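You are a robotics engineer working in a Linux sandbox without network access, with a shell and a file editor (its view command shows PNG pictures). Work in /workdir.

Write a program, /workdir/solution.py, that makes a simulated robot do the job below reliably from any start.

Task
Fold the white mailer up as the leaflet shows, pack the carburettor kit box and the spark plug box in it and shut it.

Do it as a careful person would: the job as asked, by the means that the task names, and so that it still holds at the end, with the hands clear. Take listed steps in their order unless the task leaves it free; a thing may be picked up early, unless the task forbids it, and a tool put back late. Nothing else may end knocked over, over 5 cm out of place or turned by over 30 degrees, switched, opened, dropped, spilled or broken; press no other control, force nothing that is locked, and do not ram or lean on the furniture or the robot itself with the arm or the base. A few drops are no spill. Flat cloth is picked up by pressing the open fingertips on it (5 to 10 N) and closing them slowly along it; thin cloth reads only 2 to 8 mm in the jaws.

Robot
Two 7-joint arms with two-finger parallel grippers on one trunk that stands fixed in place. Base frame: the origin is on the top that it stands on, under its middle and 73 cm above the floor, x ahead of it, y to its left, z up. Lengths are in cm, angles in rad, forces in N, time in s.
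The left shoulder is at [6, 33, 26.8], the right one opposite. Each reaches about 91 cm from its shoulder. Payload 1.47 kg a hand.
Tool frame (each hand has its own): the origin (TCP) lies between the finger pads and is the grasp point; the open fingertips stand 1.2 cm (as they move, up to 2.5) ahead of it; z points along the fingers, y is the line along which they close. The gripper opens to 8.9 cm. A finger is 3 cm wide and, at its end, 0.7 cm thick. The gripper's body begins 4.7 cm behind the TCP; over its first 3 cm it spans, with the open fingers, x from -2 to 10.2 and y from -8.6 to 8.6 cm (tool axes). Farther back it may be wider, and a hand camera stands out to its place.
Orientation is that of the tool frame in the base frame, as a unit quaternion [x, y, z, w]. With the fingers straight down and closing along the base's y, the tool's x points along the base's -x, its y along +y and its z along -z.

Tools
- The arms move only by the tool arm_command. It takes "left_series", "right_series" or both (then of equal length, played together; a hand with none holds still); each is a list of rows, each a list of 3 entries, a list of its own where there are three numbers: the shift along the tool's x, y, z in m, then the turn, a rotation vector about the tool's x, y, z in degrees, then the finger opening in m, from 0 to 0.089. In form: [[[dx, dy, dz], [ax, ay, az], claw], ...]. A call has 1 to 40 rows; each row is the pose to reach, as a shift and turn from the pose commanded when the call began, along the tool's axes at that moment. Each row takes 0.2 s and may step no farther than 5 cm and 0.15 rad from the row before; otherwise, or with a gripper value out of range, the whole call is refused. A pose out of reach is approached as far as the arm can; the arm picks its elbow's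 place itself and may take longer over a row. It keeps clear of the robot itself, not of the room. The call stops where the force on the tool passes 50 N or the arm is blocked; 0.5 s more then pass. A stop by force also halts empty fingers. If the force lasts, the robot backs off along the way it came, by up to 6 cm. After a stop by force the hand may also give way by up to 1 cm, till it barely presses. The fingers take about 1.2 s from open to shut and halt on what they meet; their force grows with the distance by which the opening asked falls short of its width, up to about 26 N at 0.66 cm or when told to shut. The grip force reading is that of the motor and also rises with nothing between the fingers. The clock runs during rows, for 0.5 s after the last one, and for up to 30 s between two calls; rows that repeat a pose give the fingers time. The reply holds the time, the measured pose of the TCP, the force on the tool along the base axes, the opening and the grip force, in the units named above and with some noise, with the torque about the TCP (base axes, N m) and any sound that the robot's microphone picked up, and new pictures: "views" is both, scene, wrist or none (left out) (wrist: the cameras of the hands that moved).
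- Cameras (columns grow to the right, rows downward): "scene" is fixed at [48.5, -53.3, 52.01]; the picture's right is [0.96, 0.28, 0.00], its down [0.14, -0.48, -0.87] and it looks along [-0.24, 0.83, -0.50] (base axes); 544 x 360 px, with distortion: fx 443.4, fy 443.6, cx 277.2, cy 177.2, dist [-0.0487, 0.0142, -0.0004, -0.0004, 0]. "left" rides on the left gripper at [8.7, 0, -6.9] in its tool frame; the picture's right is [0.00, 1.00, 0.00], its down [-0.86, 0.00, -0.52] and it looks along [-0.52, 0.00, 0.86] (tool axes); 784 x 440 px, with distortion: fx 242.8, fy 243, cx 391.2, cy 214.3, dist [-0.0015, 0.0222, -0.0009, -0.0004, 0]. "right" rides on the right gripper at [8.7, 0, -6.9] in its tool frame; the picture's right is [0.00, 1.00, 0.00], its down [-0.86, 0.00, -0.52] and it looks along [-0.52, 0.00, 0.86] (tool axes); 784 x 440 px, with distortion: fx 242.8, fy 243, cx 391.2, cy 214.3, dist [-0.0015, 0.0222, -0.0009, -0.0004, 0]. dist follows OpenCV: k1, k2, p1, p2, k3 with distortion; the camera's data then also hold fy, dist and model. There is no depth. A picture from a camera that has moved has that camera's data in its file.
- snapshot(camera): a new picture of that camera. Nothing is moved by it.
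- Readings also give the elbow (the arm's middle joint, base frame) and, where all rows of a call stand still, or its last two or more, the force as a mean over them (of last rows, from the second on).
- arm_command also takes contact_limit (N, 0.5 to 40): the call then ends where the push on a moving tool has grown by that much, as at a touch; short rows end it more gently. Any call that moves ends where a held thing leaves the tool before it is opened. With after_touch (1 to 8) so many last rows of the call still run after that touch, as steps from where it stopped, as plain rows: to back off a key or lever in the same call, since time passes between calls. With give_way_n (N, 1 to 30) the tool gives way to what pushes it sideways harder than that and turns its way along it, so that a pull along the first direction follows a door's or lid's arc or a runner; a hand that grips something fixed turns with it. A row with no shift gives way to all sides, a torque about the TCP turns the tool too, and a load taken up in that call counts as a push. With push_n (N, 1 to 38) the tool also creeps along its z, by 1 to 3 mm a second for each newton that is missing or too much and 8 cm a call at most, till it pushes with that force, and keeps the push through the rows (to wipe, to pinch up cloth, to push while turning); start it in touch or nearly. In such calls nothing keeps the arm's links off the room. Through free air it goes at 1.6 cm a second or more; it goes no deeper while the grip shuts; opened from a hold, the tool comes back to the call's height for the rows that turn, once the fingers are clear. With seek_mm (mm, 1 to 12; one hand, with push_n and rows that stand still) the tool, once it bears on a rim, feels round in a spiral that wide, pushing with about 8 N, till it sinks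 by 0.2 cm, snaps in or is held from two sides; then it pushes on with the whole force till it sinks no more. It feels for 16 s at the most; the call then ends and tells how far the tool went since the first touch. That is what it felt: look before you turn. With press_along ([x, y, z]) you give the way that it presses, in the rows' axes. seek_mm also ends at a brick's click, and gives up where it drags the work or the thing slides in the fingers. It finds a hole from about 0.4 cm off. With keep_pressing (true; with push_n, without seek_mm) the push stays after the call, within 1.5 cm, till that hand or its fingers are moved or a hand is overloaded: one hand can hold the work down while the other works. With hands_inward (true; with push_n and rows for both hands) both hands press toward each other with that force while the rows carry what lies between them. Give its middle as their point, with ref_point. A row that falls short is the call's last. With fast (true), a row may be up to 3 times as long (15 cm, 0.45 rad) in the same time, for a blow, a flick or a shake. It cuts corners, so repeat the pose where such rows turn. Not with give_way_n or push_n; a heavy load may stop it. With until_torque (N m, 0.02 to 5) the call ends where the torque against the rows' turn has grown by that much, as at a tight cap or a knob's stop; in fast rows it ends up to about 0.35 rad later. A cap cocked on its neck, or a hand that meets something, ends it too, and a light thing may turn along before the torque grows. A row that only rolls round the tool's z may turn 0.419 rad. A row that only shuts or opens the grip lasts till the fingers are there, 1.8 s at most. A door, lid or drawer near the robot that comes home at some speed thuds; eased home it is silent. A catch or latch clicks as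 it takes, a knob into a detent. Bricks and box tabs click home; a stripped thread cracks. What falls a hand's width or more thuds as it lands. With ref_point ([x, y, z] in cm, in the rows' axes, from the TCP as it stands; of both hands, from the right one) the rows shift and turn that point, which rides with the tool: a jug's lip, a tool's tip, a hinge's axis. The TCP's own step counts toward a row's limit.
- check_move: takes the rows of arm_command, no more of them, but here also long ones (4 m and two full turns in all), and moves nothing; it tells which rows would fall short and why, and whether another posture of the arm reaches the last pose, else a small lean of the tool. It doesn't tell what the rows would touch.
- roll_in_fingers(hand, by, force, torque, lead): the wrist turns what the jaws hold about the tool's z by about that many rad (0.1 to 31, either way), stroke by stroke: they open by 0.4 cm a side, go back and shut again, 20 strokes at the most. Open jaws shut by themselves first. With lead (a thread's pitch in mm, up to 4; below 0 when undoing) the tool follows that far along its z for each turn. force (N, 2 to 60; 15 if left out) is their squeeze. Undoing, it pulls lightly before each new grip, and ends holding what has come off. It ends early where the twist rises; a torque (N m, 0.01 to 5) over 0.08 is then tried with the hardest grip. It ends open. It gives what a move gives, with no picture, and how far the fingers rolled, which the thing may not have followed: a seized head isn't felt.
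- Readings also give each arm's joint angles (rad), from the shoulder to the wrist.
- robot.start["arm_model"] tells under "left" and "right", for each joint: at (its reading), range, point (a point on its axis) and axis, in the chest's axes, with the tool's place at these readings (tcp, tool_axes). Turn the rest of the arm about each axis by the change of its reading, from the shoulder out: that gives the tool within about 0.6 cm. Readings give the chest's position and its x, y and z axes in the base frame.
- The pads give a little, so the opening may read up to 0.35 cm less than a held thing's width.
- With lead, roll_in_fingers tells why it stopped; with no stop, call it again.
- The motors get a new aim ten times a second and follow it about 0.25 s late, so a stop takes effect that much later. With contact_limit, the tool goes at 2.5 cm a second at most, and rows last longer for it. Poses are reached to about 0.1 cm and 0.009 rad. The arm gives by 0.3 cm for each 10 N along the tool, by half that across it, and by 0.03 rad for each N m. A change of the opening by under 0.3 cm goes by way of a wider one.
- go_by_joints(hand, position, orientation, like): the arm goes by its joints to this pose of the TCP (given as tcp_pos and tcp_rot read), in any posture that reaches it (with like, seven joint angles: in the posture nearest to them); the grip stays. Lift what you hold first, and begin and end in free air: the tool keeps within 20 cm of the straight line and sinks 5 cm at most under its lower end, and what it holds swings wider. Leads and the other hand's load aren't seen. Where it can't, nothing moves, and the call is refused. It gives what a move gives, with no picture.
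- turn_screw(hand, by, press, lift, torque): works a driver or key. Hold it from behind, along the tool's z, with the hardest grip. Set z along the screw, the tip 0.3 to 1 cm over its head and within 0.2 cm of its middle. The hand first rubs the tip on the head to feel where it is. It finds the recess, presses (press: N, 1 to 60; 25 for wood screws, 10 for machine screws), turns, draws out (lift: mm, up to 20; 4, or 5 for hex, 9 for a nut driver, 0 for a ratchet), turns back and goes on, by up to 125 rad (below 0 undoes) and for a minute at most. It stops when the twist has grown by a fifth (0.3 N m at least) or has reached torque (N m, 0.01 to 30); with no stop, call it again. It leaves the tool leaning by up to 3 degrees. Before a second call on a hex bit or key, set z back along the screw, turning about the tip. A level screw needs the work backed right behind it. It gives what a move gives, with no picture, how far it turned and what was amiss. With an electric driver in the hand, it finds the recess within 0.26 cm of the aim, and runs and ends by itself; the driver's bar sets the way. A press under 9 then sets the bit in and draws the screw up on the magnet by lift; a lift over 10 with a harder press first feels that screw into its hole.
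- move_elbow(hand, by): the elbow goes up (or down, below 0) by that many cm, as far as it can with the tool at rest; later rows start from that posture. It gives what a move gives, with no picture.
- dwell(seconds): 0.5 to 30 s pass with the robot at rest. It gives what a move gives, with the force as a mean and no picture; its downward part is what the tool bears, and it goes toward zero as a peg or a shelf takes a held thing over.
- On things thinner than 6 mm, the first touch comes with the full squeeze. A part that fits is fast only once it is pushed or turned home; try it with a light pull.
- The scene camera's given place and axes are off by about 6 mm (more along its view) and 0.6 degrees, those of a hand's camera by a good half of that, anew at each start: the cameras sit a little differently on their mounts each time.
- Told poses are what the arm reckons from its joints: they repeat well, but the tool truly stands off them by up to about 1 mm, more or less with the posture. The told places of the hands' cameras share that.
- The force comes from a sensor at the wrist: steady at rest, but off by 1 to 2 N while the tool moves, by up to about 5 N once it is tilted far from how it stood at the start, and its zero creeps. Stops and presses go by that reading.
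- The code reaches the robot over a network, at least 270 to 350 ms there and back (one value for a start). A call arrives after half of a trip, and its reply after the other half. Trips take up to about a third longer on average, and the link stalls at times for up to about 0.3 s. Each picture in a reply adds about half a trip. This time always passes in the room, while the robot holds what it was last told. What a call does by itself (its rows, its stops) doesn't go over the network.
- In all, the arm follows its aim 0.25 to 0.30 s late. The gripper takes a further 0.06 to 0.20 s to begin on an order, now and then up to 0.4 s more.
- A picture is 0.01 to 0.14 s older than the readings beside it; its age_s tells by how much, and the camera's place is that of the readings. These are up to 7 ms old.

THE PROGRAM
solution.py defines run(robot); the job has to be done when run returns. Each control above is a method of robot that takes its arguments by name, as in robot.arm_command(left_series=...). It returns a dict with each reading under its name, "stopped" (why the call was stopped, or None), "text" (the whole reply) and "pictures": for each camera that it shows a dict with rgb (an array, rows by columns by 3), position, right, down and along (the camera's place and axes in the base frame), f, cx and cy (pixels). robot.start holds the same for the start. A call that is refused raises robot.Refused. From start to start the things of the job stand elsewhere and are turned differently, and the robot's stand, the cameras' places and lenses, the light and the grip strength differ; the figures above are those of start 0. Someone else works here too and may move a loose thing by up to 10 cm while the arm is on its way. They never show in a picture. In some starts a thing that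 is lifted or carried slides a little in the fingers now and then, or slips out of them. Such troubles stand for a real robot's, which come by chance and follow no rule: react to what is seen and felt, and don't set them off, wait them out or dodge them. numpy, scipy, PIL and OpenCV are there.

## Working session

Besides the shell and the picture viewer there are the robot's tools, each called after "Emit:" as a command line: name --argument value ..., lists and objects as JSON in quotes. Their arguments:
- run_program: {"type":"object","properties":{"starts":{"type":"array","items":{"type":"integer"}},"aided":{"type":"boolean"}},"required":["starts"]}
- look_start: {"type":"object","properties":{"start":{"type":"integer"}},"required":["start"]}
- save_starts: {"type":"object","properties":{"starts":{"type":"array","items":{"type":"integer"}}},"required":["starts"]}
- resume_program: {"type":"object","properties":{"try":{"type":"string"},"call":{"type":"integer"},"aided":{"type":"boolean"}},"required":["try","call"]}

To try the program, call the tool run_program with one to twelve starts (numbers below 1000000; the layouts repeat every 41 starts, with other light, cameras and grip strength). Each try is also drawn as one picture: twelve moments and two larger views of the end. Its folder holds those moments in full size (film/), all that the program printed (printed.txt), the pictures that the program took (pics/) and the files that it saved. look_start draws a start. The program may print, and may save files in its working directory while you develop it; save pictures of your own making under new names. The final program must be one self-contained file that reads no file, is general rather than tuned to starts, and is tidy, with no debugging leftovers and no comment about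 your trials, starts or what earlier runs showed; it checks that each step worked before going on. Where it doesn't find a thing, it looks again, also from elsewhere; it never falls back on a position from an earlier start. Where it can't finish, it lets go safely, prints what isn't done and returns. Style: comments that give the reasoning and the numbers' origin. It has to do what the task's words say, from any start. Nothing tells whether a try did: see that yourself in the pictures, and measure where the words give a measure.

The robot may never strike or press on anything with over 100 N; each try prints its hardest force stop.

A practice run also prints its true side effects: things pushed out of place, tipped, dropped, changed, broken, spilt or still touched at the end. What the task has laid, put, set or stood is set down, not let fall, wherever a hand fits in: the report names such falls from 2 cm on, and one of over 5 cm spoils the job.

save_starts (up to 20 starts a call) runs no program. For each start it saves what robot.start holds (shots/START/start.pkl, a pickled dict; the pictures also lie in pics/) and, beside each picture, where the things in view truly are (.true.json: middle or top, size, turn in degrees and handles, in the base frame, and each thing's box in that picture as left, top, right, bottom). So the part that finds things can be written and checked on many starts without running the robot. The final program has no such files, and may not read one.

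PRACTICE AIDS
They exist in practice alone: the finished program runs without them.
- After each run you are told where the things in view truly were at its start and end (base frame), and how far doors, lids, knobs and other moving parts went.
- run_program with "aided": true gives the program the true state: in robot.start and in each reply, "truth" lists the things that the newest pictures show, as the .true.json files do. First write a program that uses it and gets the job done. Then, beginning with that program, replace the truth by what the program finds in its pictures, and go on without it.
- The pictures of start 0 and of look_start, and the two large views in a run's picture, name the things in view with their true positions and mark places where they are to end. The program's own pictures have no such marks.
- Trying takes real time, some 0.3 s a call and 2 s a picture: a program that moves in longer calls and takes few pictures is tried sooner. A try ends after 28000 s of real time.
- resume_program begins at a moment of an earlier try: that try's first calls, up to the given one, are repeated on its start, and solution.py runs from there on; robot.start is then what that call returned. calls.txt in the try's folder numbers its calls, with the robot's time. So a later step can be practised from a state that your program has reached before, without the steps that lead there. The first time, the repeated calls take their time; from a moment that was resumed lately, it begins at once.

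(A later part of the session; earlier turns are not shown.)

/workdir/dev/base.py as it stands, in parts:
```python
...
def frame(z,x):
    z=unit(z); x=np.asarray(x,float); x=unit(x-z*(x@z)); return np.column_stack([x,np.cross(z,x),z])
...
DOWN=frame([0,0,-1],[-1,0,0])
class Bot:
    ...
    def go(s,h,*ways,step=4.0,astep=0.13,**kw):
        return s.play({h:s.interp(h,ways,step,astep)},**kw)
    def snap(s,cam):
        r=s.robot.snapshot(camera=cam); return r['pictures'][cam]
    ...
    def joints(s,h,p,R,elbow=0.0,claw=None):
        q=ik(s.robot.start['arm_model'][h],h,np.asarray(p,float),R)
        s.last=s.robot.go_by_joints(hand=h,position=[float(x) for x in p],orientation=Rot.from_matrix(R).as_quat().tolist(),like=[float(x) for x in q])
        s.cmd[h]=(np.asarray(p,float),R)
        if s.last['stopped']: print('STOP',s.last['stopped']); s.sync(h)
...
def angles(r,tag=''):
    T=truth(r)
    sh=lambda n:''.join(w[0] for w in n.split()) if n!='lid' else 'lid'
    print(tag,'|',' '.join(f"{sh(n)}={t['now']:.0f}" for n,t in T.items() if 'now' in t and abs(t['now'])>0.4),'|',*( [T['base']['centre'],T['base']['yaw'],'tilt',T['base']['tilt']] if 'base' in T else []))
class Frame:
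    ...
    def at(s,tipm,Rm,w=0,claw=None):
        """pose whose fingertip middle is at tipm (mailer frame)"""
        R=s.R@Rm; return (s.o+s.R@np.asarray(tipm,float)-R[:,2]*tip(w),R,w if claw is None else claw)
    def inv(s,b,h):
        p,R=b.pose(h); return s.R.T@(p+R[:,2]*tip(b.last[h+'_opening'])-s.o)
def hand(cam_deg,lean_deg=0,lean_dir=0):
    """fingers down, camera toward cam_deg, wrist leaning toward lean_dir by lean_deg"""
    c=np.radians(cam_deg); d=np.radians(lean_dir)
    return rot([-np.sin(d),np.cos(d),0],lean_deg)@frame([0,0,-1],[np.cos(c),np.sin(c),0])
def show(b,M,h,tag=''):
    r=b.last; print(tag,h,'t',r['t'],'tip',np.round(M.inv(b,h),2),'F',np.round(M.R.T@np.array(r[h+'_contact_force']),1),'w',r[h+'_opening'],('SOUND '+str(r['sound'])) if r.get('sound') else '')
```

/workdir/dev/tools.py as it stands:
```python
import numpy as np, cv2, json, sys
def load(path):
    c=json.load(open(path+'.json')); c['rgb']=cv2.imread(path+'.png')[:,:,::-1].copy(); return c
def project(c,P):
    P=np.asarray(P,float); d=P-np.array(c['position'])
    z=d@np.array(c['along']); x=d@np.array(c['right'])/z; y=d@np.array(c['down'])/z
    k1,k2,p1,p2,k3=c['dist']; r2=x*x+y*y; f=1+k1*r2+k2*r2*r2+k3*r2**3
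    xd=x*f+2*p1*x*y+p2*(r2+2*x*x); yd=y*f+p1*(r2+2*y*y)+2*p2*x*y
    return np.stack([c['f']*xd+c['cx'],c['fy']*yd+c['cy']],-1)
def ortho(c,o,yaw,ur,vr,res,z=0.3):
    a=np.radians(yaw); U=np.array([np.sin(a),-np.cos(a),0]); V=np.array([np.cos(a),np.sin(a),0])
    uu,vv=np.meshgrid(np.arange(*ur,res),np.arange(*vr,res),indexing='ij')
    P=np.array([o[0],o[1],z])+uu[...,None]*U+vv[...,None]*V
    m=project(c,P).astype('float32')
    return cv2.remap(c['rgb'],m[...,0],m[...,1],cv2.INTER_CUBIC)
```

View /workdir/start0/pics/000_scene.png

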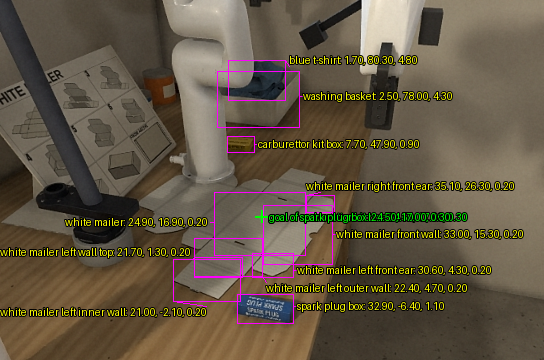

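View /workdir/runs/014_start12/film.png

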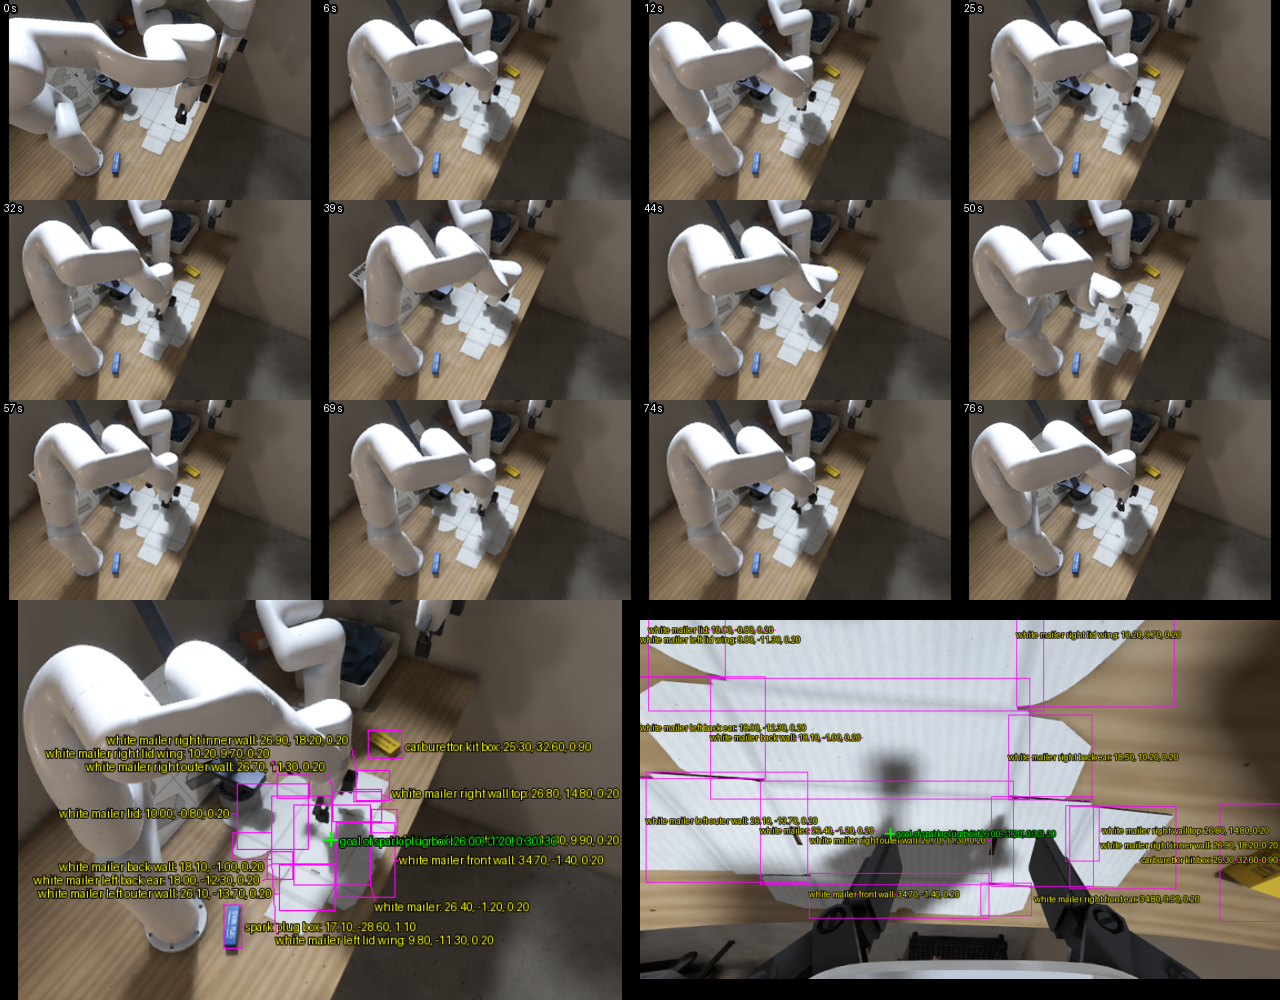

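```bash
cd /workdir; cat dev/e4.py; cat runs/014_start12/printed.txt; ls pics; cat shots/12/pics/000_right.true.json | head -c 5000
```

```text
def run(robot):
    b=Bot(robot); M=Frame([25.7,4.9],93)
    b.go('left',([30,40,30],DOWN))
    sg=-1
    for H,w,z,step in ((hand(180),0,0.1,0.6),(hand(180),0,-0.3,0.6),(hand(180),0,-0.3,2.0),(hand(180),8,-0.5,0.6),(hand(180,20,0),0,0.4,0.6),(hand(180,20,270),0,0.1,0.6),(hand(180),3,-0.3,0.6)):
        a=[-3,2.5*-sg,0]; c=[-3,2.5*sg,0]
        b.go('right',M.at(a+3*Z,H,w),M.at(a+1.3*Z,H,w),(None,),(None,),(None,),(None,),(None,))
        r=b.go('right',M.at(a+z*Z,H,w),(None,),(None,),step=0.3); show(b,M,'right','press')
        r=b.go('right',M.at(c+z*Z,H,w),step=step,views='wrist'); show(b,M,'right','drag'); angles(r)
        b.go('right',M.at(c+3*Z,H,w))
        sg=-sg
    H=hand(180); w=8
    b.go('right',M.at([-3,0,2],H,w),(None,),(None,),(None,),(None,))
    b.go('right',M.at([-3,0,-0.5],H,w),step=0.3)
    r=b.go('right',M.at([-3,0,-0.5],hand(150),w),astep=0.1,views='wrist'); show(b,M,'right','turn'); angles(r)
    b.go('right',M.at([-3,0,5],H,w))
press right t 8.0 tip [-3.04  2.54  0.35] F [-1.5 -1.8  5.8] w 0.0 
drag right t 10.7 tip [-3.06 -2.45  0.37] F [-0.5  2.2  5.4] w 0.0 
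 |  | [26.0, 3.2, 0.2] 92.0 tilt 0
press right t 16.7 tip [-3.   -2.46  0.32] F [-3.2 -5.4 15.5] w 0.0 
STOP stopped in row 7 (right hand): the force on the tool passed its limit at 50 N (the reading
drag right t 18.7 tip [-2.86  0.28  0.37] F [-0.  -0.7  1.7] w 0.0 
 |  | [26.0, 4.8, 0.2] 93.0 tilt 0
press right t 24.6 tip [-2.93  2.62  0.34] F [-2.8 -5.5 13.3] w 0.0 
drag right t 26.0 tip [-2.84 -1.83  0.36] F [-0.4  4.9 10.2] w 0.0 
 |  | [26.4, 2.5, 0.2] 93.0 tilt 0
press right t 32.5 tip [-2.94 -2.36  0.32] F [-4.6 -4.9 19.9] w 8.23 
STOP stopped in row 4 (right hand): the force on the tool passed its limit at 50 N (the reading
drag right t 34.0 tip [-2.85 -1.36  0.34] F [-1.2  0.6  3.8] w 7.88 
 | low=1 | [26.4, 2.9, 0.2] 92.0 tilt 0
press right t 40.4 tip [-2.86  2.47  0.85] F [-2.8 -4.4 14.5] w 0.0 
drag right t 43.1 tip [-2.76 -2.14  0.85] F [-0.3  3.2 10.7] w 0.0 
 |  | [26.8, 0.2, 0.2] 92.0 tilt 0
press right t 49.2 tip [-3.02 -2.6   0.42] F [-2.7 -3.5 13. ] w 0.0 
STOP stopped in row 2 (right hand): the force on the tool passed its limit at 50 N (the reading
drag right t 50.4 tip [-2.95 -2.47  0.49] F [-0.4 -0.5  3.1] w 0.0 
 |  | [26.8, 0.3, 0.2] 92.0 tilt 0
press right t 57.4 tip [-2.98  2.63  0.37] F [-3.  -4.9 16.6] w 3.04 
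RESUME 4
drag right t 61.7 tip [-2.8  -2.27  0.36] F [-0.7 -0.1 13.7] w 2.69 
 |  | [27.1, -1.1, 0.2] 92.0 tilt 0
RESUME 4
turn right t 72.4 tip [-2.7   0.27  0.24] F [ 1.  -1.6 14.6] w 8.23 
 |  | [26.5, -1.2, 0.2] 88.0 tilt 0
RESUME 3
m0.png
m1.png
m2.png
{"time_s": 0.0, "things": [{"name": "white mailer", "centre": [25.7, 4.9, 0.2], "size": [18.6, 10.3, 0.3], "yaw": 93.0, "tilt": 0, "foot_top_z": [0.0, 0.3], "box": [439, -36, 623, 92]}, {"name": "carburettor kit box", "centre": [25.3, 32.6, 0.9], "size": [8.0, 4.8, 1.8], "yaw": -18.0, "tilt": 0, "foot_top_z": [0.0, 1.8], "box": [716, -91, 935, 67]}, {"name": "white mailer inside", "top": [25.3, 4.9, 0.3], "size": [14.2, 7.6], "yaw": 93.0}, {"name": "spark plug box", "centre": [17.1, -28.6, 1.1], "size": [8.2, 2.4, 2.1], "yaw": -62.0, "tilt": 0, "foot_top_z": [0.0, 2.1], "box": [171, -60, 231, -26]}, {"name": "white mailer right front ear", "centre": [33.3, 16.5, 0.2], "handles": [[32.8, 18.2, 0.2]], "moves": "turns", "axis": [1.0, 0.05, 0.0], "pivot": [33.6, 14.3, 0.2], "now": -0.0, "shut_open": [90.0, 0.0], "box": [563, 80, 614, 128]}, {"name": "white mailer right wall top", "centre": [24.9, 20.9, 0.2], "moves": "turns", "axis": [1.0, 0.05, 0.0], "pivot": [25.0, 20.5, 0.2], "now": -0.0, "shut_open": [90.0, 0.0], "box": [634, -47, 700, 73]}, {"name": "white mailer right outer wall", "centre": [25.1, 17.4, 0.2], "moves": "turns", "axis": [1.0, 0.05, 0.0], "pivot": [25.3, 14.2, 0.2], "now": -0.0, "shut_open": [90.0, 0.0], "box": [580, -52, 696, 82]}, {"name": "white mailer right inner wall", "centre": [24.8, 24.3, 0.2], "handles": [[24.7, 26.6, 0.2]], "moves": "turns", "axis": [1.0, 0.05, 0.0], "pivot": [24.9, 21.2, 0.2], "now": -0.0, "shut_open": [90.0, 0.0], "box": [639, -62, 780, 72]}, {"name": "white mailer front wall",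 "centre": [34.0, 5.3, 0.2], "moves": "turns", "axis": [0.05, -1.0, 0.0], "pivot": [30.8, 5.1, 0.2], "now": 0.0, "shut_open": [90.0, 0.0], "box": [439, 81, 578, 137]}, {"name": "white mailer left front ear", "centre": [34.4, -5.9, 0.2], "handles": [[34.1, -7.7, 0.2]], "moves": "turns", "axis": [-1.0, -0.05, 0.0], "pivot": [34.5, -3.7, 0.2], "now": -0.0, "shut_open": [90.0, 0.0], "box": [408, 93, 442, 136]}, {"name": "white mailer left wall top", "centre": [26.5, -11.1, 0.2], "moves": "turns", "axis": [-1.0, -0.05, 0.0], "pivot": [26.5, -10.7, 0.2], "now": -0.0, "shut_open": [90.0, 0.0], "box": [385, -5, 394, 92]}, {"name": "white mailer left inner wall", "centre": [26.6, -14.5, 0.2], "handles": [[26.7, -16.8, 0.2]], "moves": "turns", "axis": [-1.0, -0.05, 0.0], "pivot": [26.5, -11.4, 0.2], "now": -0.0, "shut_open": [90.0, 0.0], "box": [332, -4, 389, 92]}, {"name": "white mailer left outer wall", "centre": [26.3, -7.6, 0.2], "moves": "turns", "axis": [-1.0, -0.05, 0.0], "pivot": [26.1, -4.4, 0.2], "now": -0.0, "shut_open": [90.0, 0.0], "box": [388, -14, 445, 95]}, {"name": "white mailer right back ear", "centre": [17.0, 15.7, 0.2], "handles": [[17.3, 17.5, 0.2]], "moves": "turns", "axis": [1.0, 0.05, 0.0], "pivot": [16.9, 13.5, 0.2], "now": 0.0, "shut_open": [90.0, 0.0], "box": [621, -71, 684, -38]}, {"name": "white mailer left back ear", "centre": [18.1, -6.7, 0.2], "handles": [[18.6, -8.4, 0.2]], "moves": "turns", "axis": [-1.0, -0.05, 0.0], "pivot": [17.8, -4.5, 0.2], "now": 0.0, "shut_open": [90.0, 0.0], "box": [405, -49, 450, -13]}, {"name": "white mailer back wall", "centre": [17.4, 4.5, 0.2], "moves": "turns", "axis": [-0.05, 1.0, 0.0], "pivot": [20.6, 4.7, 0.2], "now": -0.0, "shut_open": [90.0, 0.0], "box": [447, -62, 629, -12]}]}
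```

```bash
cd /workdir; python -c "
import cv2
for i in range(3): print(cv2.imread(f'pics/m{i}.png').shape)"; ls runs/004_start10/pics runs/005_start13/pics runs/006_start29/pics; ls /tmp/*.png 2>/dev/null; cat dev/e2.py; cat dev/e3.py
```

```text
(1224, 1568, 3)
(915, 1716, 3)
(1800, 1632, 3)
runs/004_start10/pics:
000_left.json
000_left.png
000_right.json
000_right.png
000_scene.json
000_scene.png
002_right.json
002_right.png
004_right.json
004_right.png
005_right.json
005_right.png
006_right.json
006_right.png
008_right.json
008_right.png
009_right.json
009_right.png
010_right.json
010_right.png
012_right.json
012_right.png
012_scene.json
012_scene.png

runs/005_start13/pics:
000_left.json
000_left.png
000_right.json
000_right.png
000_scene.json
000_scene.png
003_left.json
003_left.png
006_left.json
006_left.png
009_left.json
009_left.png
012_right.json
012_right.png
013_right.json
013_right.png
015_right.json
015_right.png
016_right.json
016_right.png

runs/006_start29/pics:
000_left.json
000_left.png
000_right.json
000_right.png
000_scene.json
000_scene.png
012_right.json
012_right.png
013_right.json
013_right.png
014_right.json
014_right.png
016_right.json
016_right.png
017_right.json
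017_right.png
018_right.json
018_right.png
020_right.json
020_right.png
020_scene.json
020_scene.png
def run(robot):
    b=Bot(robot)
    # gripper portraits: right hand still, left camera looks at it
    L=frame([0,-1,0],[0,0,1]); L=rot([1,0,0],-31)@L
    b.go('left',([35,35,32],DOWN))
    b.go('right',([32,-8,20],DOWN,0))
    b.go('left',([32,25,30],L),([32,14,22],L),views='wrist'); b.rep('left')
    b.go('right',(None,rot([0,0,1],90)@DOWN,0)); b.snap('left'); b.rep('right')
    b.go('right',(None,None,8.9),(None,),(None,)); b.snap('left'); b.rep('right')
    b.go('left',([32,25,30],L),([30,40,30],DOWN))
    for p in ([25,7,12],[28,-6,10],[28,20,10],[20,7,14]):
        b.go('right',(p,rot([0,1,0],31)@DOWN,8.9),views='wrist'); b.rep('right')
    print(json.dumps([(t['name'],t.get('centre'),t.get('pivot')) for t in b.last['truth']]))
def run(robot):
    b=Bot(robot); M=Frame([25.7,4.9],93)
    H=hand(180,5,180)
    b.go('left',M.at([0,12,20],DOWN))
    b.joints('left',*M.at([-2,3,15],H)[:2])
    b.go('left',M.at([-2,3,1.4],H))
    r=b.go('left',M.at([-2,3,-0.4],H),(None,),(None,),step=0.3); show(b,M,'left','press')
    w=4.0
    G=hand(270,6,0)
    b.go('right',(None,None,w))
    b.joints('right',*M.at([14,3,15],G)[:2])
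    off=rot([0,1,0],6)@np.array([-w/2,0,0])
    def at(p): return M.at(np.array(p)+off,G,w)
    for d0,d1 in ((0.4,0.9),(0.6,1.3)):
        b.go('right',at([12.5,3,5]),at([12.5,3,0.15]))
        r=b.go('right',at([11.45-d0,3,0.05]),(None,),(None,),step=0.2); show(b,M,'right','push')
        for th in (4,8,12,16,20,25,30,40,50):
            a=np.radians(th); L=6.3-d0-(d1-d0)*min(1,th/16)
            r=b.go('right',at([5.15+L*np.cos(a),3,0.05+L*np.sin(a)]),step=0.2,views='wrist'); show(b,M,'right',th); angles(r)
            if th>5 and truth(r)['front wall']['now']<th/3: break
        p=M.inv(b,'right')
        r=b.go('right',M.at(p+[1.5,0,1.5],G,w),M.at(p+[2,0,4],G,w),(None,),(None,),views='wrist'); angles(r,'released')
        if truth(r)['front wall']['now']>5: break
```

View /workdir/runs/005_start13/pics/012_right.png

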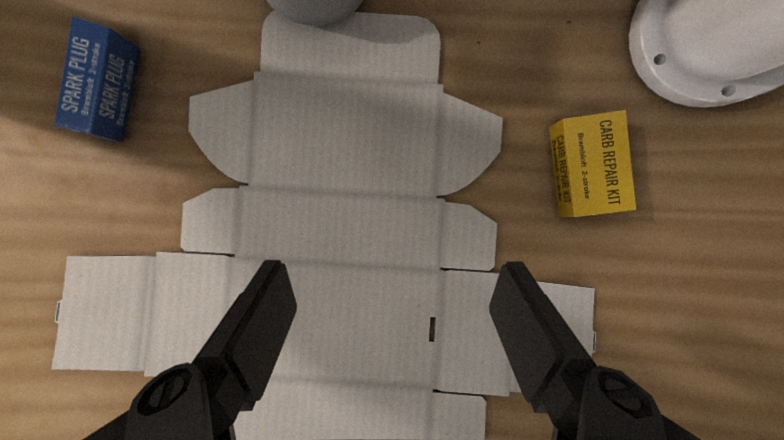

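View /workdir/pics/m1.png

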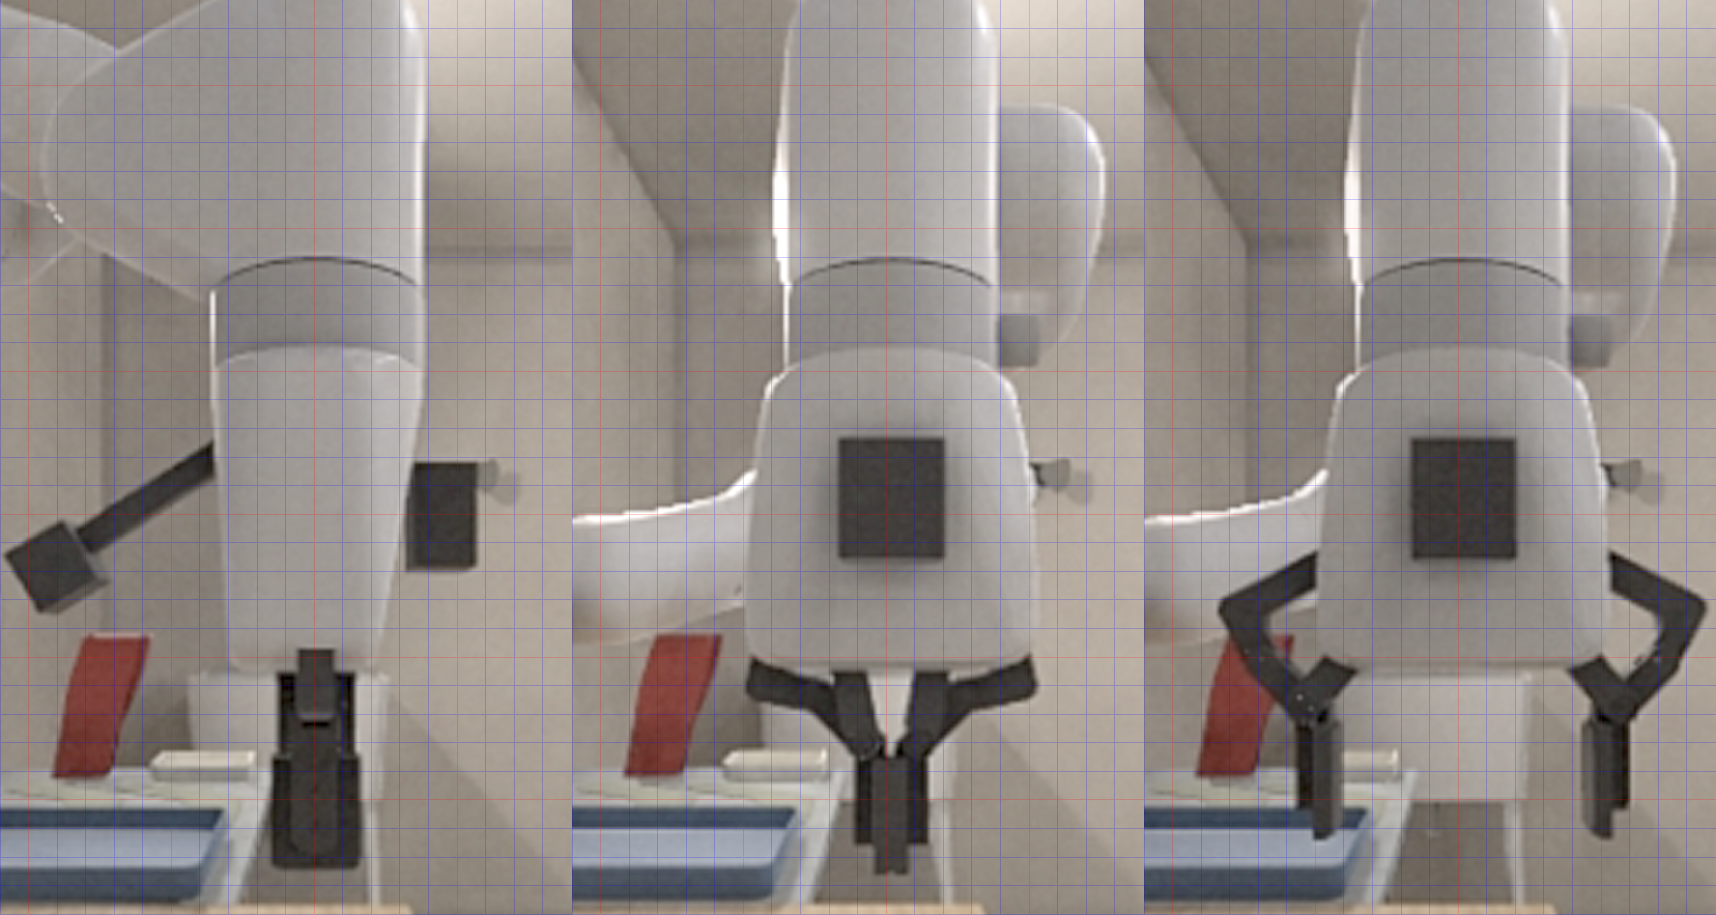

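```bash
cd /workdir
cat > dev/e5.py <<'E'
def run(robot):
    b=Bot(robot); M=Frame([25.7,4.9],93); h='right'; v=-3.5
    e=2.4; L=6.3; up=5.15-e
    def pose(phi,w,claw,dz=0,du=0):
        # inner finger's outer corner at the pivot; lean inward by phi
        Rm=hand(90,phi,180); d=np.array([np.cos(np.radians(phi)),0,np.sin(np.radians(phi))])
        return M.at(np.array([up+du,v,0.33+dz])+d*(0.65+w/2),Rm,w,claw)
    w=L+e-0.65
    b.go(h,pose(-1.5,w,w+.3,8),(None,),(None,))
    b.go(h,pose(-1.5,w+.3,w+.3,1,-.15),(None,),(None,))
    r=b.go(h,pose(-1.5,w+.3,w+.3,-0.05,-.15),(None,),(None,),step=.3); show(b,M,h,'down')
    r=b.go(h,pose(-1,w+.3,w+.3,-0.45,-.15),(None,),(None,),step=.3); show(b,M,h,'press')
    r=b.go(h,pose(0,w,w-.35,-0.5),(None,),(None,),(None,),views='wrist'); show(b,M,h,'close'); print(r[h+'_finger_force']); angles(r)
    claw=w-.35
    for phi in (4,8,14,20,26,32,38):
        a=np.radians(phi); rr=e*np.cos(a)+np.sqrt(L*L-(e*np.sin(a))**2); w=rr-.65
        if w-.35<claw-.2: claw-=.31
        r=b.go(h,pose(phi,w,claw,-0.5),astep=.05,views='wrist'); show(b,M,h,phi); print(r[h+'_finger_force']); angles(r)
    r=b.go(h,pose(38,w,8.9,0.3),(None,),(None,),pose(30,8.9,8.9,4),views='both'); angles(r,'released')
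E
cat dev/base.py dev/e5.py > solution.py
```

```text
(no output)
```

Emit:
run_program --starts '[12]' --aided true

```text
start 12: the program ran to its end; ended at 26 s after 14 calls; force stops 0; side effects: none; picture: runs/015_start12/film.png
truly, at the start (base frame, cm): white mailer middle [25.7, 4.9, 0.2], turned 93.0 degrees; carburettor kit box middle [25.3, 32.6, 0.9], turned -18.0 degrees; white mailer inside top [25.3, 4.9, 0.3], turned 93.0 degrees; spark plug box middle [17.1, -28.6, 1.1], turned -62.0 degrees; white mailer right front ear middle [33.3, 16.5, 0.2], turned to -0.0 degrees (shut 90.0, open 0.0); white mailer right wall top middle [24.9, 20.9, 0.2], turned to -0.0 degrees (shut 90.0, open 0.0); white mailer right outer wall middle [25.1, 17.4, 0.2], turned to -0.0 degrees (shut 90.0, open 0.0); white mailer right inner wall middle [24.8, 24.3, 0.2], turned to -0.0 degrees (shut 90.0, open 0.0); white mailer front wall middle [34.0, 5.3, 0.2], turned to 0.0 degrees (shut 90.0, open 0.0); white mailer left front ear middle [34.4, -5.9, 0.2], turned to -0.0 degrees (shut 90.0, open 0.0); white mailer left wall top middle [26.5, -11.1, 0.2], turned to -0.0 degrees (shut 90.0, open 0.0); white mailer left inner wall middle [26.6, -14.5, 0.2], turned to -0.0 degrees (shut 90.0, open 0.0); white mailer left outer wall middle [26.3, -7.6, 0.2], turned to -0.0 degrees (shut 90.0, open 0.0); white mailer right back ear middle [17.0, 15.7, 0.2], turned to 0.0 degrees (shut 90.0, open 0.0); white mailer left back ear middle [18.1, -6.7, 0.2], turned to 0.0 degrees (shut 90.0, open 0.0); white mailer back wall middle [17.4, 4.5, 0.2], turned to -0.0 degrees (shut 90.0, open 0.0)
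truly, at the end (base frame, cm): white mailer middle [26.1, 5.0, 0.2], turned 93.0 degrees; carburettor kit box middle [25.3, 32.6, 0.9], turned -18.0 degrees; white mailer inside top [25.7, 5.0, 0.3], turned 93.0 degrees; spark plug box middle [17.1, -28.6, 1.1], turned -62.0 degrees; white mailer front wall middle [34.4, 5.5, 0.2], turned to 0.1 degrees (shut 90.0, open 0.0); white mailer left front ear middle [34.9, -5.8, 0.2], turned to 0.0 degrees (shut 90.0, open 0.0); white mailer left outer wall middle [26.8, -7.5, 0.2], turned to 0.0 degrees (shut 90.0, open 0.0); white mailer left wall top middle [27.0, -10.9, 0.2], turned to -0.0 degrees (shut 90.0, open 0.0); white mailer back wall middle [17.8, 4.6, 0.2], turned to 0.0 degrees (shut 90.0, open 0.0); white mailer right front ear middle [33.7, 16.7, 0.2], turned to 0.0 degrees (shut 90.0, open 0.0); white mailer left back ear middle [18.6, -6.6, 0.2], turned to 0.0 degrees (shut 90.0, open 0.0); white mailer left inner wall middle [27.1, -14.3, 0.2], turned to -0.0 degrees (shut 90.0, open 0.0); white mailer right outer wall middle [25.5, 17.5, 0.2], turned to 0.0 degrees (shut 90.0, open 0.0); white mailer right wall top middle [25.3, 21.0, 0.2], turned to 0.0 degrees (shut 90.0, open 0.0); white mailer lid middle [9.7, 4.2, 0.2], turned to 0.0 degrees (shut 90.0, open 0.0); white mailer left lid wing middle [10.3, -6.3, 0.2], turned to 0.0 degrees (shut 90.0, open 0.0)
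truly, parts that move: white mailer right front ear turns from 90 (shut) to 0 (open) degrees: -0 at the start, -0 to -0 on the way, 0 at the end; white mailer right wall top turns from 90 (shut) to 0 (open) degrees: -0 at the start, -0 to -0 on the way, 0 at the end; white mailer right outer wall turns from 90 (shut) to 0 (open) degrees: -0 at the start, -0 to 0.1 on the way, 0 at the end; white mailer right inner wall turns from 90 (shut) to 0 (open) degrees: -0 at the start, -0 to -0 on the way, -0 at the end; white mailer front wall turns from 90 (shut) to 0 (open) degrees: 0 at the start, 0 to 6 on the way, 0.1 at the end; white mailer left front ear turns from 90 (shut) to 0 (open) degrees: -0 at the start, -0 to -0 on the way, 0 at the end; white mailer left wall top turns from 90 (shut) to 0 (open) degrees: -0 at the start, -0 to -0 on the way, -0 at the end; white mailer left inner wall turns from 90 (shut) to 0 (open) degrees: -0 at the start, -0 to -0 on the way, -0 at the end
down right t 7.2 tip [ 7.4  -3.46  0.22] F [0.7 0.2 2.6] w 8.32 
press right t 8.9 tip [ 7.37 -3.45  0.21] F [-1.9 -2.4  9.3] w 8.44 
close right t 11.1 tip [ 7.44 -3.38  0.29] F [-0.6 -2.2 11.4] w 7.88 
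8.2
 | fw=1 | [25.7, 4.9, 0.2] 93.0 tilt 0
4 right t 12.5 tip [ 7.42 -3.4   0.54] F [ 0.8 -2.7 10.2] w 7.83 
7.5
 | fw=6 | [25.7, 4.9, 0.2] 93.0 tilt 0
RESUME 2
8 right t 15.3 tip [ 7.2  -3.27  0.8 ] F [-3.5 -1.   8.7] w 7.83 
4.9
 |  | [25.9, 5.0, 0.2] 93.0 tilt 0
14 right t 16.9 tip [ 7.22 -3.4   0.97] F [-1.   1.5  3.9] w 7.77 
1.5
 |  | [26.3, 5.0, 0.2] 93.0 tilt 0
20 right t 18.4 tip [ 7.03 -3.46  1.36] F [0.5 0.6 1.7] w 7.73 
0.0
 |  | [26.3, 5.0, 0.2] 93.0 tilt 0
26 right t 20.1 tip [ 6.87 -3.49  1.77] F [-0.1  0.3  1.5] w 7.48 
0.0
 |  | [26.4, 5.0, 0.2] 93.0 tilt 0
32 right t 21.6 tip [ 6.53 -3.5   2.14] F [ 0.1 -0.   1.6] w 7.43 
0.1
 |  | [26.3, 5.0, 0.2] 93.0 tilt 0
38 right t 23.8 tip [ 6.08 -3.39  2.48] F [-1.9  0.1  3.8] w 7.16 
1.1
 |  | [26.1, 5.0, 0.2] 93.0 tilt 0
released |  | [26.1, 5.0, 0.2] 93.0 tilt 0
```

```bash
cd /workdir; ls runs/015_start12/pics | grep png; cat > dev/mont.py <<'E'
import sys,cv2,numpy as np
# usage: mont.py out cols scale [x0,y0,x1,y1|-] files...
out,cols,sc,crop=sys.argv[1],int(sys.argv[2]),float(sys.argv[3]),sys.argv[4]
ims=[]
for f in sys.argv[5:]:
    im=cv2.imread(f)
    if crop!='-':
        x0,y0,x1,y1=map(int,crop.split(',')); im=im[y0:y1,x0:x1]
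    im=cv2.resize(im,None,fx=sc,fy=sc,interpolation=cv2.INTER_AREA if sc<1 else cv2.INTER_CUBIC)
    cv2.putText(im,f.split('/')[-1][:-4],(3,14),0,.5,(0,255,255),1); ims.append(im)
H=max(i.shape[0] for i in ims); W=max(i.shape[1] for i in ims)
ims=[cv2.copyMakeBorder(i,0,H-i.shape[0],0,W-i.shape[1],0) for i in ims]
while len(ims)%cols: ims.append(np.zeros_like(ims[0]))
cv2.imwrite(out,np.vstack([np.hstack(ims[i:i+cols]) for i in range(0,len(ims),cols)]))
E
python dev/mont.py pics/m0.png 2 1.3 140,150,650,440 $(ls runs/015_start12/pics/*right.png | sed -n '2p;4p;6p;8p'); cat runs/015_start12/calls.txt
```

```text
000_left.png
000_right.png
000_scene.png
006_right.png
008_right.png
009_right.png
010_right.png
011_right.png
013_right.png
014_right.png
015_right.png
016_right.png
018_right.png
018_scene.png
1 3.5 s arm_command
2 5.2 s arm_command
3 7.2 s arm_command
4 8.9 s arm_command
5 11.1 s arm_command
6 12.5 s arm_command
7 14.1 s arm_command
8 15.3 s arm_command
9 16.9 s arm_command
10 18.4 s arm_command
11 20.1 s arm_command
12 21.6 s arm_command
13 23.8 s arm_command
14 25.8 s arm_command
```

View /workdir/pics/m0.png

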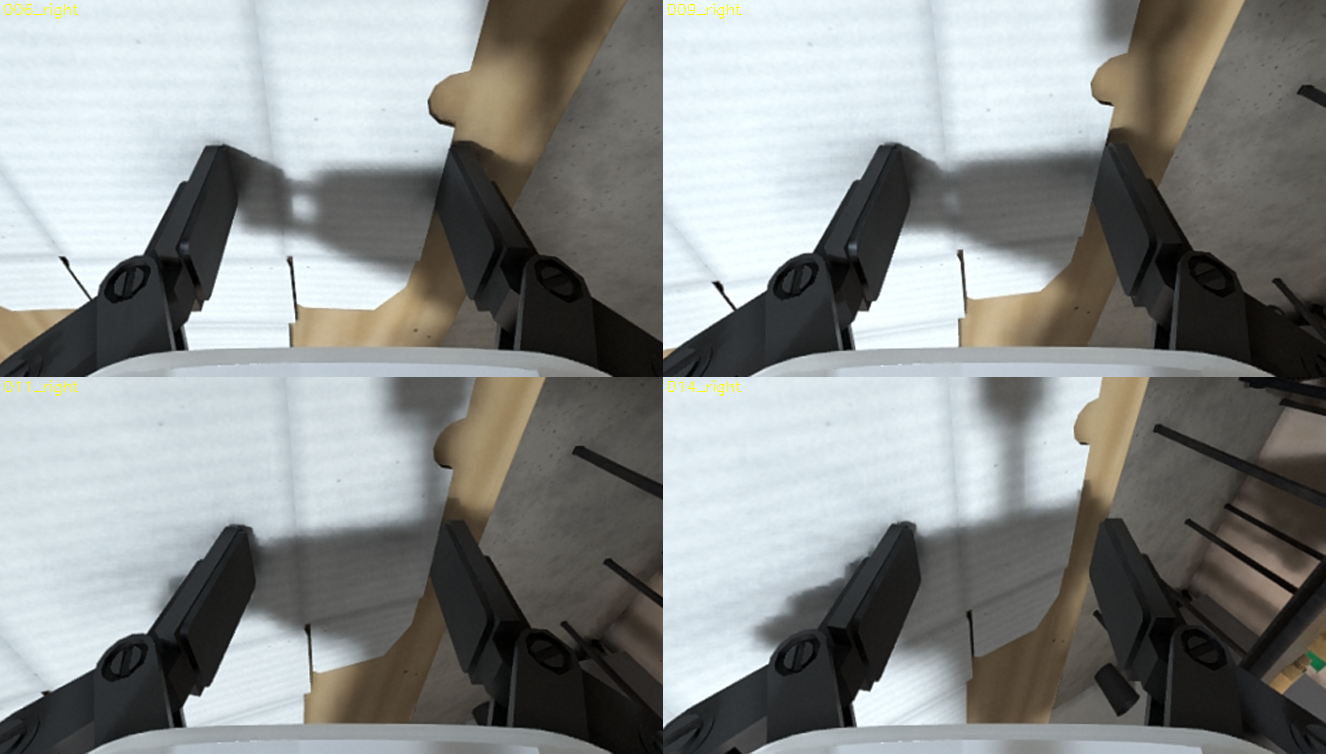

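```bash
cd /workdir/dev; python - <<'E'
from base import *
from tools import *
import glob
M=Frame([25.7,4.9],93)
for f in sorted(glob.glob('../runs/015_start12/pics/0*right.png'))[1:]:
    c=load(f[:-4]); A=np.column_stack([c['right'],c['down'],c['along']])
    T=np.array([[0,1,0],[-.857,0,-.515],[-.515,0,.857]]).T
    R=A@np.linalg.inv(T); p=np.array(c['position'])-R@[8.7,0,-6.9]
    Rm=M.R.T@R; print(f[-13:],np.round(M.R.T@(p-M.o),2),np.round(np.degrees(np.arcsin(Rm[:2,2])),1))
print(c.keys())
E
```

```text
006_right.png [ 7.48 -3.49  1.95] [-0.7 -0.1]
008_right.png [ 7.37 -3.51  2.22] [3.1 0. ]
009_right.png [ 7.03 -3.46  2.48] [6.6 0. ]
010_right.png [ 7.01 -3.4   2.46] [7.4 0.1]
011_right.png [ 6.83 -3.49  2.6 ] [13.8  0.1]
013_right.png [ 6.46 -3.54  2.95] [20.   0.1]
014_right.png [ 6.15 -3.59  3.36] [26.1 -0.1]
015_right.png [ 5.62 -3.55  3.67] [31.9 -0.2]
016_right.png [ 4.98 -3.5   3.95] [37.6 -0.1]
018_right.png [ 6.53 -3.54  7.91] [30.  0.]
dict_keys(['position', 'right', 'down', 'along', 'f', 'cx', 'cy', 'fy', 'dist', 'model', 'age_s', 'rgb'])
```

```bash
cd /workdir; cat > dev/e6.py <<'E'
def run(robot):
    b=Bot(robot); M=Frame([25.7,4.9],93); h='right'
    for w,phi in ((8,5),(8,20),(8,35),(8,-20),(4,5),(4,25),(4,-45),(0,0),(0,-30)):
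        Rm=hand(90,phi,180); d=np.array([np.cos(np.radians(phi)),0,np.sin(np.radians(phi))])*np.sign(phi)
        def pose(z): return M.at(np.array([-2,-3,z])+d*(w/2),Rm,w)
        b.go(h,pose(5),(None,),(None,),(None,),(None,)); r=b.go(h,pose(1.2),(None,),(None,)); F0=np.array(r[h+'_contact_force'])
        out=[]
        for z in (.6,.3,0,-.3,-.6):
            r=b.go(h,pose(z),(None,),(None,)); F=M.R.T@(np.array(r[h+'_contact_force'])-F0)
            p=M.inv(b,h)-d*r[h+'_opening']/2
            out.append(f"{p[2]:.2f}:{F[2]:.0f}({F[0]:.0f},{F[1]:.0f})")
        print(w,phi,*out,'w',r[h+'_opening'],'u',round(p[0],2),'F0',F0)
        b.go(h,pose(5))
E
cat dev/base.py dev/e6.py > solution.py
```

```text
(no output)
```

Emit:
run_program --starts '[12]' --aided true

```text
start 12: the program ran to its end; ended at 118 s after 74 calls; force stops 0; side effects: none; picture: runs/016_start12/film.png
truly, at the start (base frame, cm): white mailer middle [25.7, 4.9, 0.2], turned 93.0 degrees; carburettor kit box middle [25.3, 32.6, 0.9], turned -18.0 degrees; white mailer inside top [25.3, 4.9, 0.3], turned 93.0 degrees; spark plug box middle [17.1, -28.6, 1.1], turned -62.0 degrees; white mailer right front ear middle [33.3, 16.5, 0.2], turned to -0.0 degrees (shut 90.0, open 0.0); white mailer right wall top middle [24.9, 20.9, 0.2], turned to -0.0 degrees (shut 90.0, open 0.0); white mailer right outer wall middle [25.1, 17.4, 0.2], turned to -0.0 degrees (shut 90.0, open 0.0); white mailer right inner wall middle [24.8, 24.3, 0.2], turned to -0.0 degrees (shut 90.0, open 0.0); white mailer front wall middle [34.0, 5.3, 0.2], turned to 0.0 degrees (shut 90.0, open 0.0); white mailer left front ear middle [34.4, -5.9, 0.2], turned to -0.0 degrees (shut 90.0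, open 0.0); white mailer left wall top middle [26.5, -11.1, 0.2], turned to -0.0 degrees (shut 90.0, open 0.0); white mailer left inner wall middle [26.6, -14.5, 0.2], turned to -0.0 degrees (shut 90.0, open 0.0); white mailer left outer wall middle [26.3, -7.6, 0.2], turned to -0.0 degrees (shut 90.0, open 0.0); white mailer right back ear middle [17.0, 15.7, 0.2], turned to 0.0 degrees (shut 90.0, open 0.0); white mailer left back ear middle [18.1, -6.7, 0.2], turned to 0.0 degrees (shut 90.0, open 0.0); white mailer back wall middle [17.4, 4.5, 0.2], turned to -0.0 degrees (shut 90.0, open 0.0)
truly, at the end (base frame, cm): white mailer middle [27.9, 5.5, 0.2], turned 94.0 degrees; carburettor kit box middle [25.3, 32.6, 0.9], turned -18.0 degrees; white mailer inside top [27.5, 5.4, 0.3], turned 94.0 degrees; spark plug box middle [17.1, -28.6, 1.1], turned -62.0 degrees; white mailer back wall middle [19.6, 4.9, 0.2], turned to 0.0 degrees (shut 90.0, open 0.0); white mailer left back ear middle [20.5, -6.3, 0.2], turned to 0.1 degrees (shut 90.0, open 0.0); white mailer left outer wall middle [28.7, -7.0, 0.2], turned to 0.0 degrees (shut 90.0, open 0.0); white mailer front wall middle [36.1, 6.0, 0.2], turned to 0.1 degrees (shut 90.0, open 0.0); white mailer left wall top middle [28.9, -10.5, 0.2], turned to -0.0 degrees (shut 90.0, open 0.0); white mailer left front ear middle [36.7, -5.3, 0.2], turned to 0.0 degrees (shut 90.0, open 0.0); white mailer lid middle [11.5, 4.4, 0.2], turned to -0.0 degrees (shut 90.0, open 0.0); white mailer left lid wing middle [12.2, -6.1, 0.2], turned to 0.0 degrees (shut 90.0, open 0.0); white mailer right back ear middle [19.0, 16.2, 0.2], turned to 0.0 degrees (shut 90.0, open 0.0); white mailer left inner wall middle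 [29.1, -13.9, 0.2], turned to -0.0 degrees (shut 90.0, open 0.0); white mailer right outer wall middle [27.1, 17.9, 0.2], turned to 0.0 degrees (shut 90.0, open 0.0); white mailer right front ear middle [35.3, 17.2, 0.2], turned to 0.0 degrees (shut 90.0, open 0.0)
truly, parts that move: white mailer right front ear turns from 90 (shut) to 0 (open) degrees: -0 at the start, -0 to -0 on the way, 0 at the end; white mailer right wall top turns from 90 (shut) to 0 (open) degrees: -0 at the start, -0 to -0 on the way, 0 at the end; white mailer right outer wall turns from 90 (shut) to 0 (open) degrees: -0 at the start, -0 to 0.1 on the way, 0 at the end; white mailer right inner wall turns from 90 (shut) to 0 (open) degrees: -0 at the start, -0 to -0 on the way, -0 at the end; white mailer front wall turns from 90 (shut) to 0 (open) degrees: 0 at the start, 0 to 0.1 on the way, 0.1 at the end; white mailer left front ear turns from 90 (shut) to 0 (open) degrees: -0 at the start, -0 to -0 on the way, 0 at the end; white mailer left wall top turns from 90 (shut) to 0 (open) degrees: -0 at the start, -0 to -0 on the way, -0 at the end; white mailer left inner wall turns from 90 (shut) to 0 (open) degrees: -0 at the start, -0 to -0 on the way, -0 at the end
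8 5 0.65:0(0,-0) 0.38:3(1,-0) 0.27:7(-2,-1) -0.01:7(-3,-0) -0.24:9(-2,-1) w 8.13 u -2.15 F0 [-0.3  0.2 -0.2]
RESUME 2
8 20 0.46:3(-0,-2) 0.27:4(-2,-1) -0.02:3(-1,-0) -0.35:3(-1,0) -0.69:3(-2,0) w 8.17 u -2.24 F0 [-0.3  0.5 -0.2]
8 35 0.54:3(-1,-0) 0.18:3(-1,1) -0.07:3(-2,-0) -0.35:4(-2,1) -0.71:4(-2,-0) w 8.17 u -2.29 F0 [ 0.2  0.2 -0.1]
8 -20 0.55:2(-1,-0) 0.38:4(1,-1) 0.03:4(1,-0) -0.25:4(1,-0) -0.54:4(1,-0) w 8.17 u -1.91 F0 [ 0.4  0.4 -0.1]
4 5 0.45:0(0,-0) 0.37:6(0,-1) 0.25:12(-3,-3) 0.06:11(-3,-1) 0.03:18(-6,-4) w 4.12 u -2.31 F0 [-0.5 -0.2 -0.2]
RESUME 2
4 25 0.58:1(0,0) 0.34:5(-2,0) -0.02:4(-2,0) -0.27:4(-1,1) -0.57:5(-3,0) w 4.16 u -2.26 F0 [0.  0.1 0.2]
4 -45 0.62:4(0,-1) 0.36:4(1,-0) 0.10:4(2,0) -0.29:4(1,0) -0.47:8(1,-1) w 4.07 u -1.92 F0 [ 0.   0.  -0.1]
0 0 0.51:0(0,0) 0.36:4(-1,-1) 0.34:10(-2,-3) 0.33:17(-2,-6) 0.32:25(-4,-9) w 0.0 u -2.03 F0 [-0.4 -0.4  0.1]
0 -30 0.55:3(0,-1) 0.50:7(-1,-2) 0.44:14(-3,-4) 0.41:22(-5,-6) 0.40:31(-6,-8) w 0.0 u -2.09 F0 [-0.7 -0.1  0. ]
```

```bash
cd /workdir; cat > dev/e6.py <<'E'
def run(robot):
    b=Bot(robot); M=Frame([25.7,4.9],93); h='right'
    L=frame([0,-1,0],[0,0,-1]); L=frame([0,-1,-1.0],[0,0,-1])
    b.go('left',([30,40,30],DOWN))
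    L=frame([0,-1,-.9],[0,1,0])
    b.joints('left',[27,12,12],L); b.go('left',([27,6,3.5],L))
    for w,phi in ((8,20),(4,-30)):
        Rm=hand(270,phi,180); d=np.array([np.cos(np.radians(phi)),0,np.sin(np.radians(phi))])*np.sign(phi)
        def pose(z): return M.at(np.array([-2,-9,z])+d*(w/2),Rm,w)
        if w==8: b.joints(h,*pose(15)[:2])
        b.go(h,pose(5),(None,),(None,),(None,),(None,)); r=b.go(h,pose(1.2),(None,),(None,)); F0=np.array(r[h+'_contact_force'])
        out=[]
        for z in (.7,0,-.6,-1.0):
            r=b.go(h,pose(z),(None,),(None,),step=.3); F=M.R.T@(np.array(r[h+'_contact_force'])-F0)
            p=M.inv(b,h)-d*r[h+'_opening']/2; b.snap('left')
            out.append(f"{p[2]:.2f}:{F[2]:.0f}({F[0]:.0f},{F[1]:.0f})")
        print(w,phi,*out,'w',r[h+'_opening'],'u',round(p[0],2),'F0',F0)
        b.go(h,pose(5))
E
cat dev/base.py dev/e6.py > solution.py
```

```text
(no output)
```

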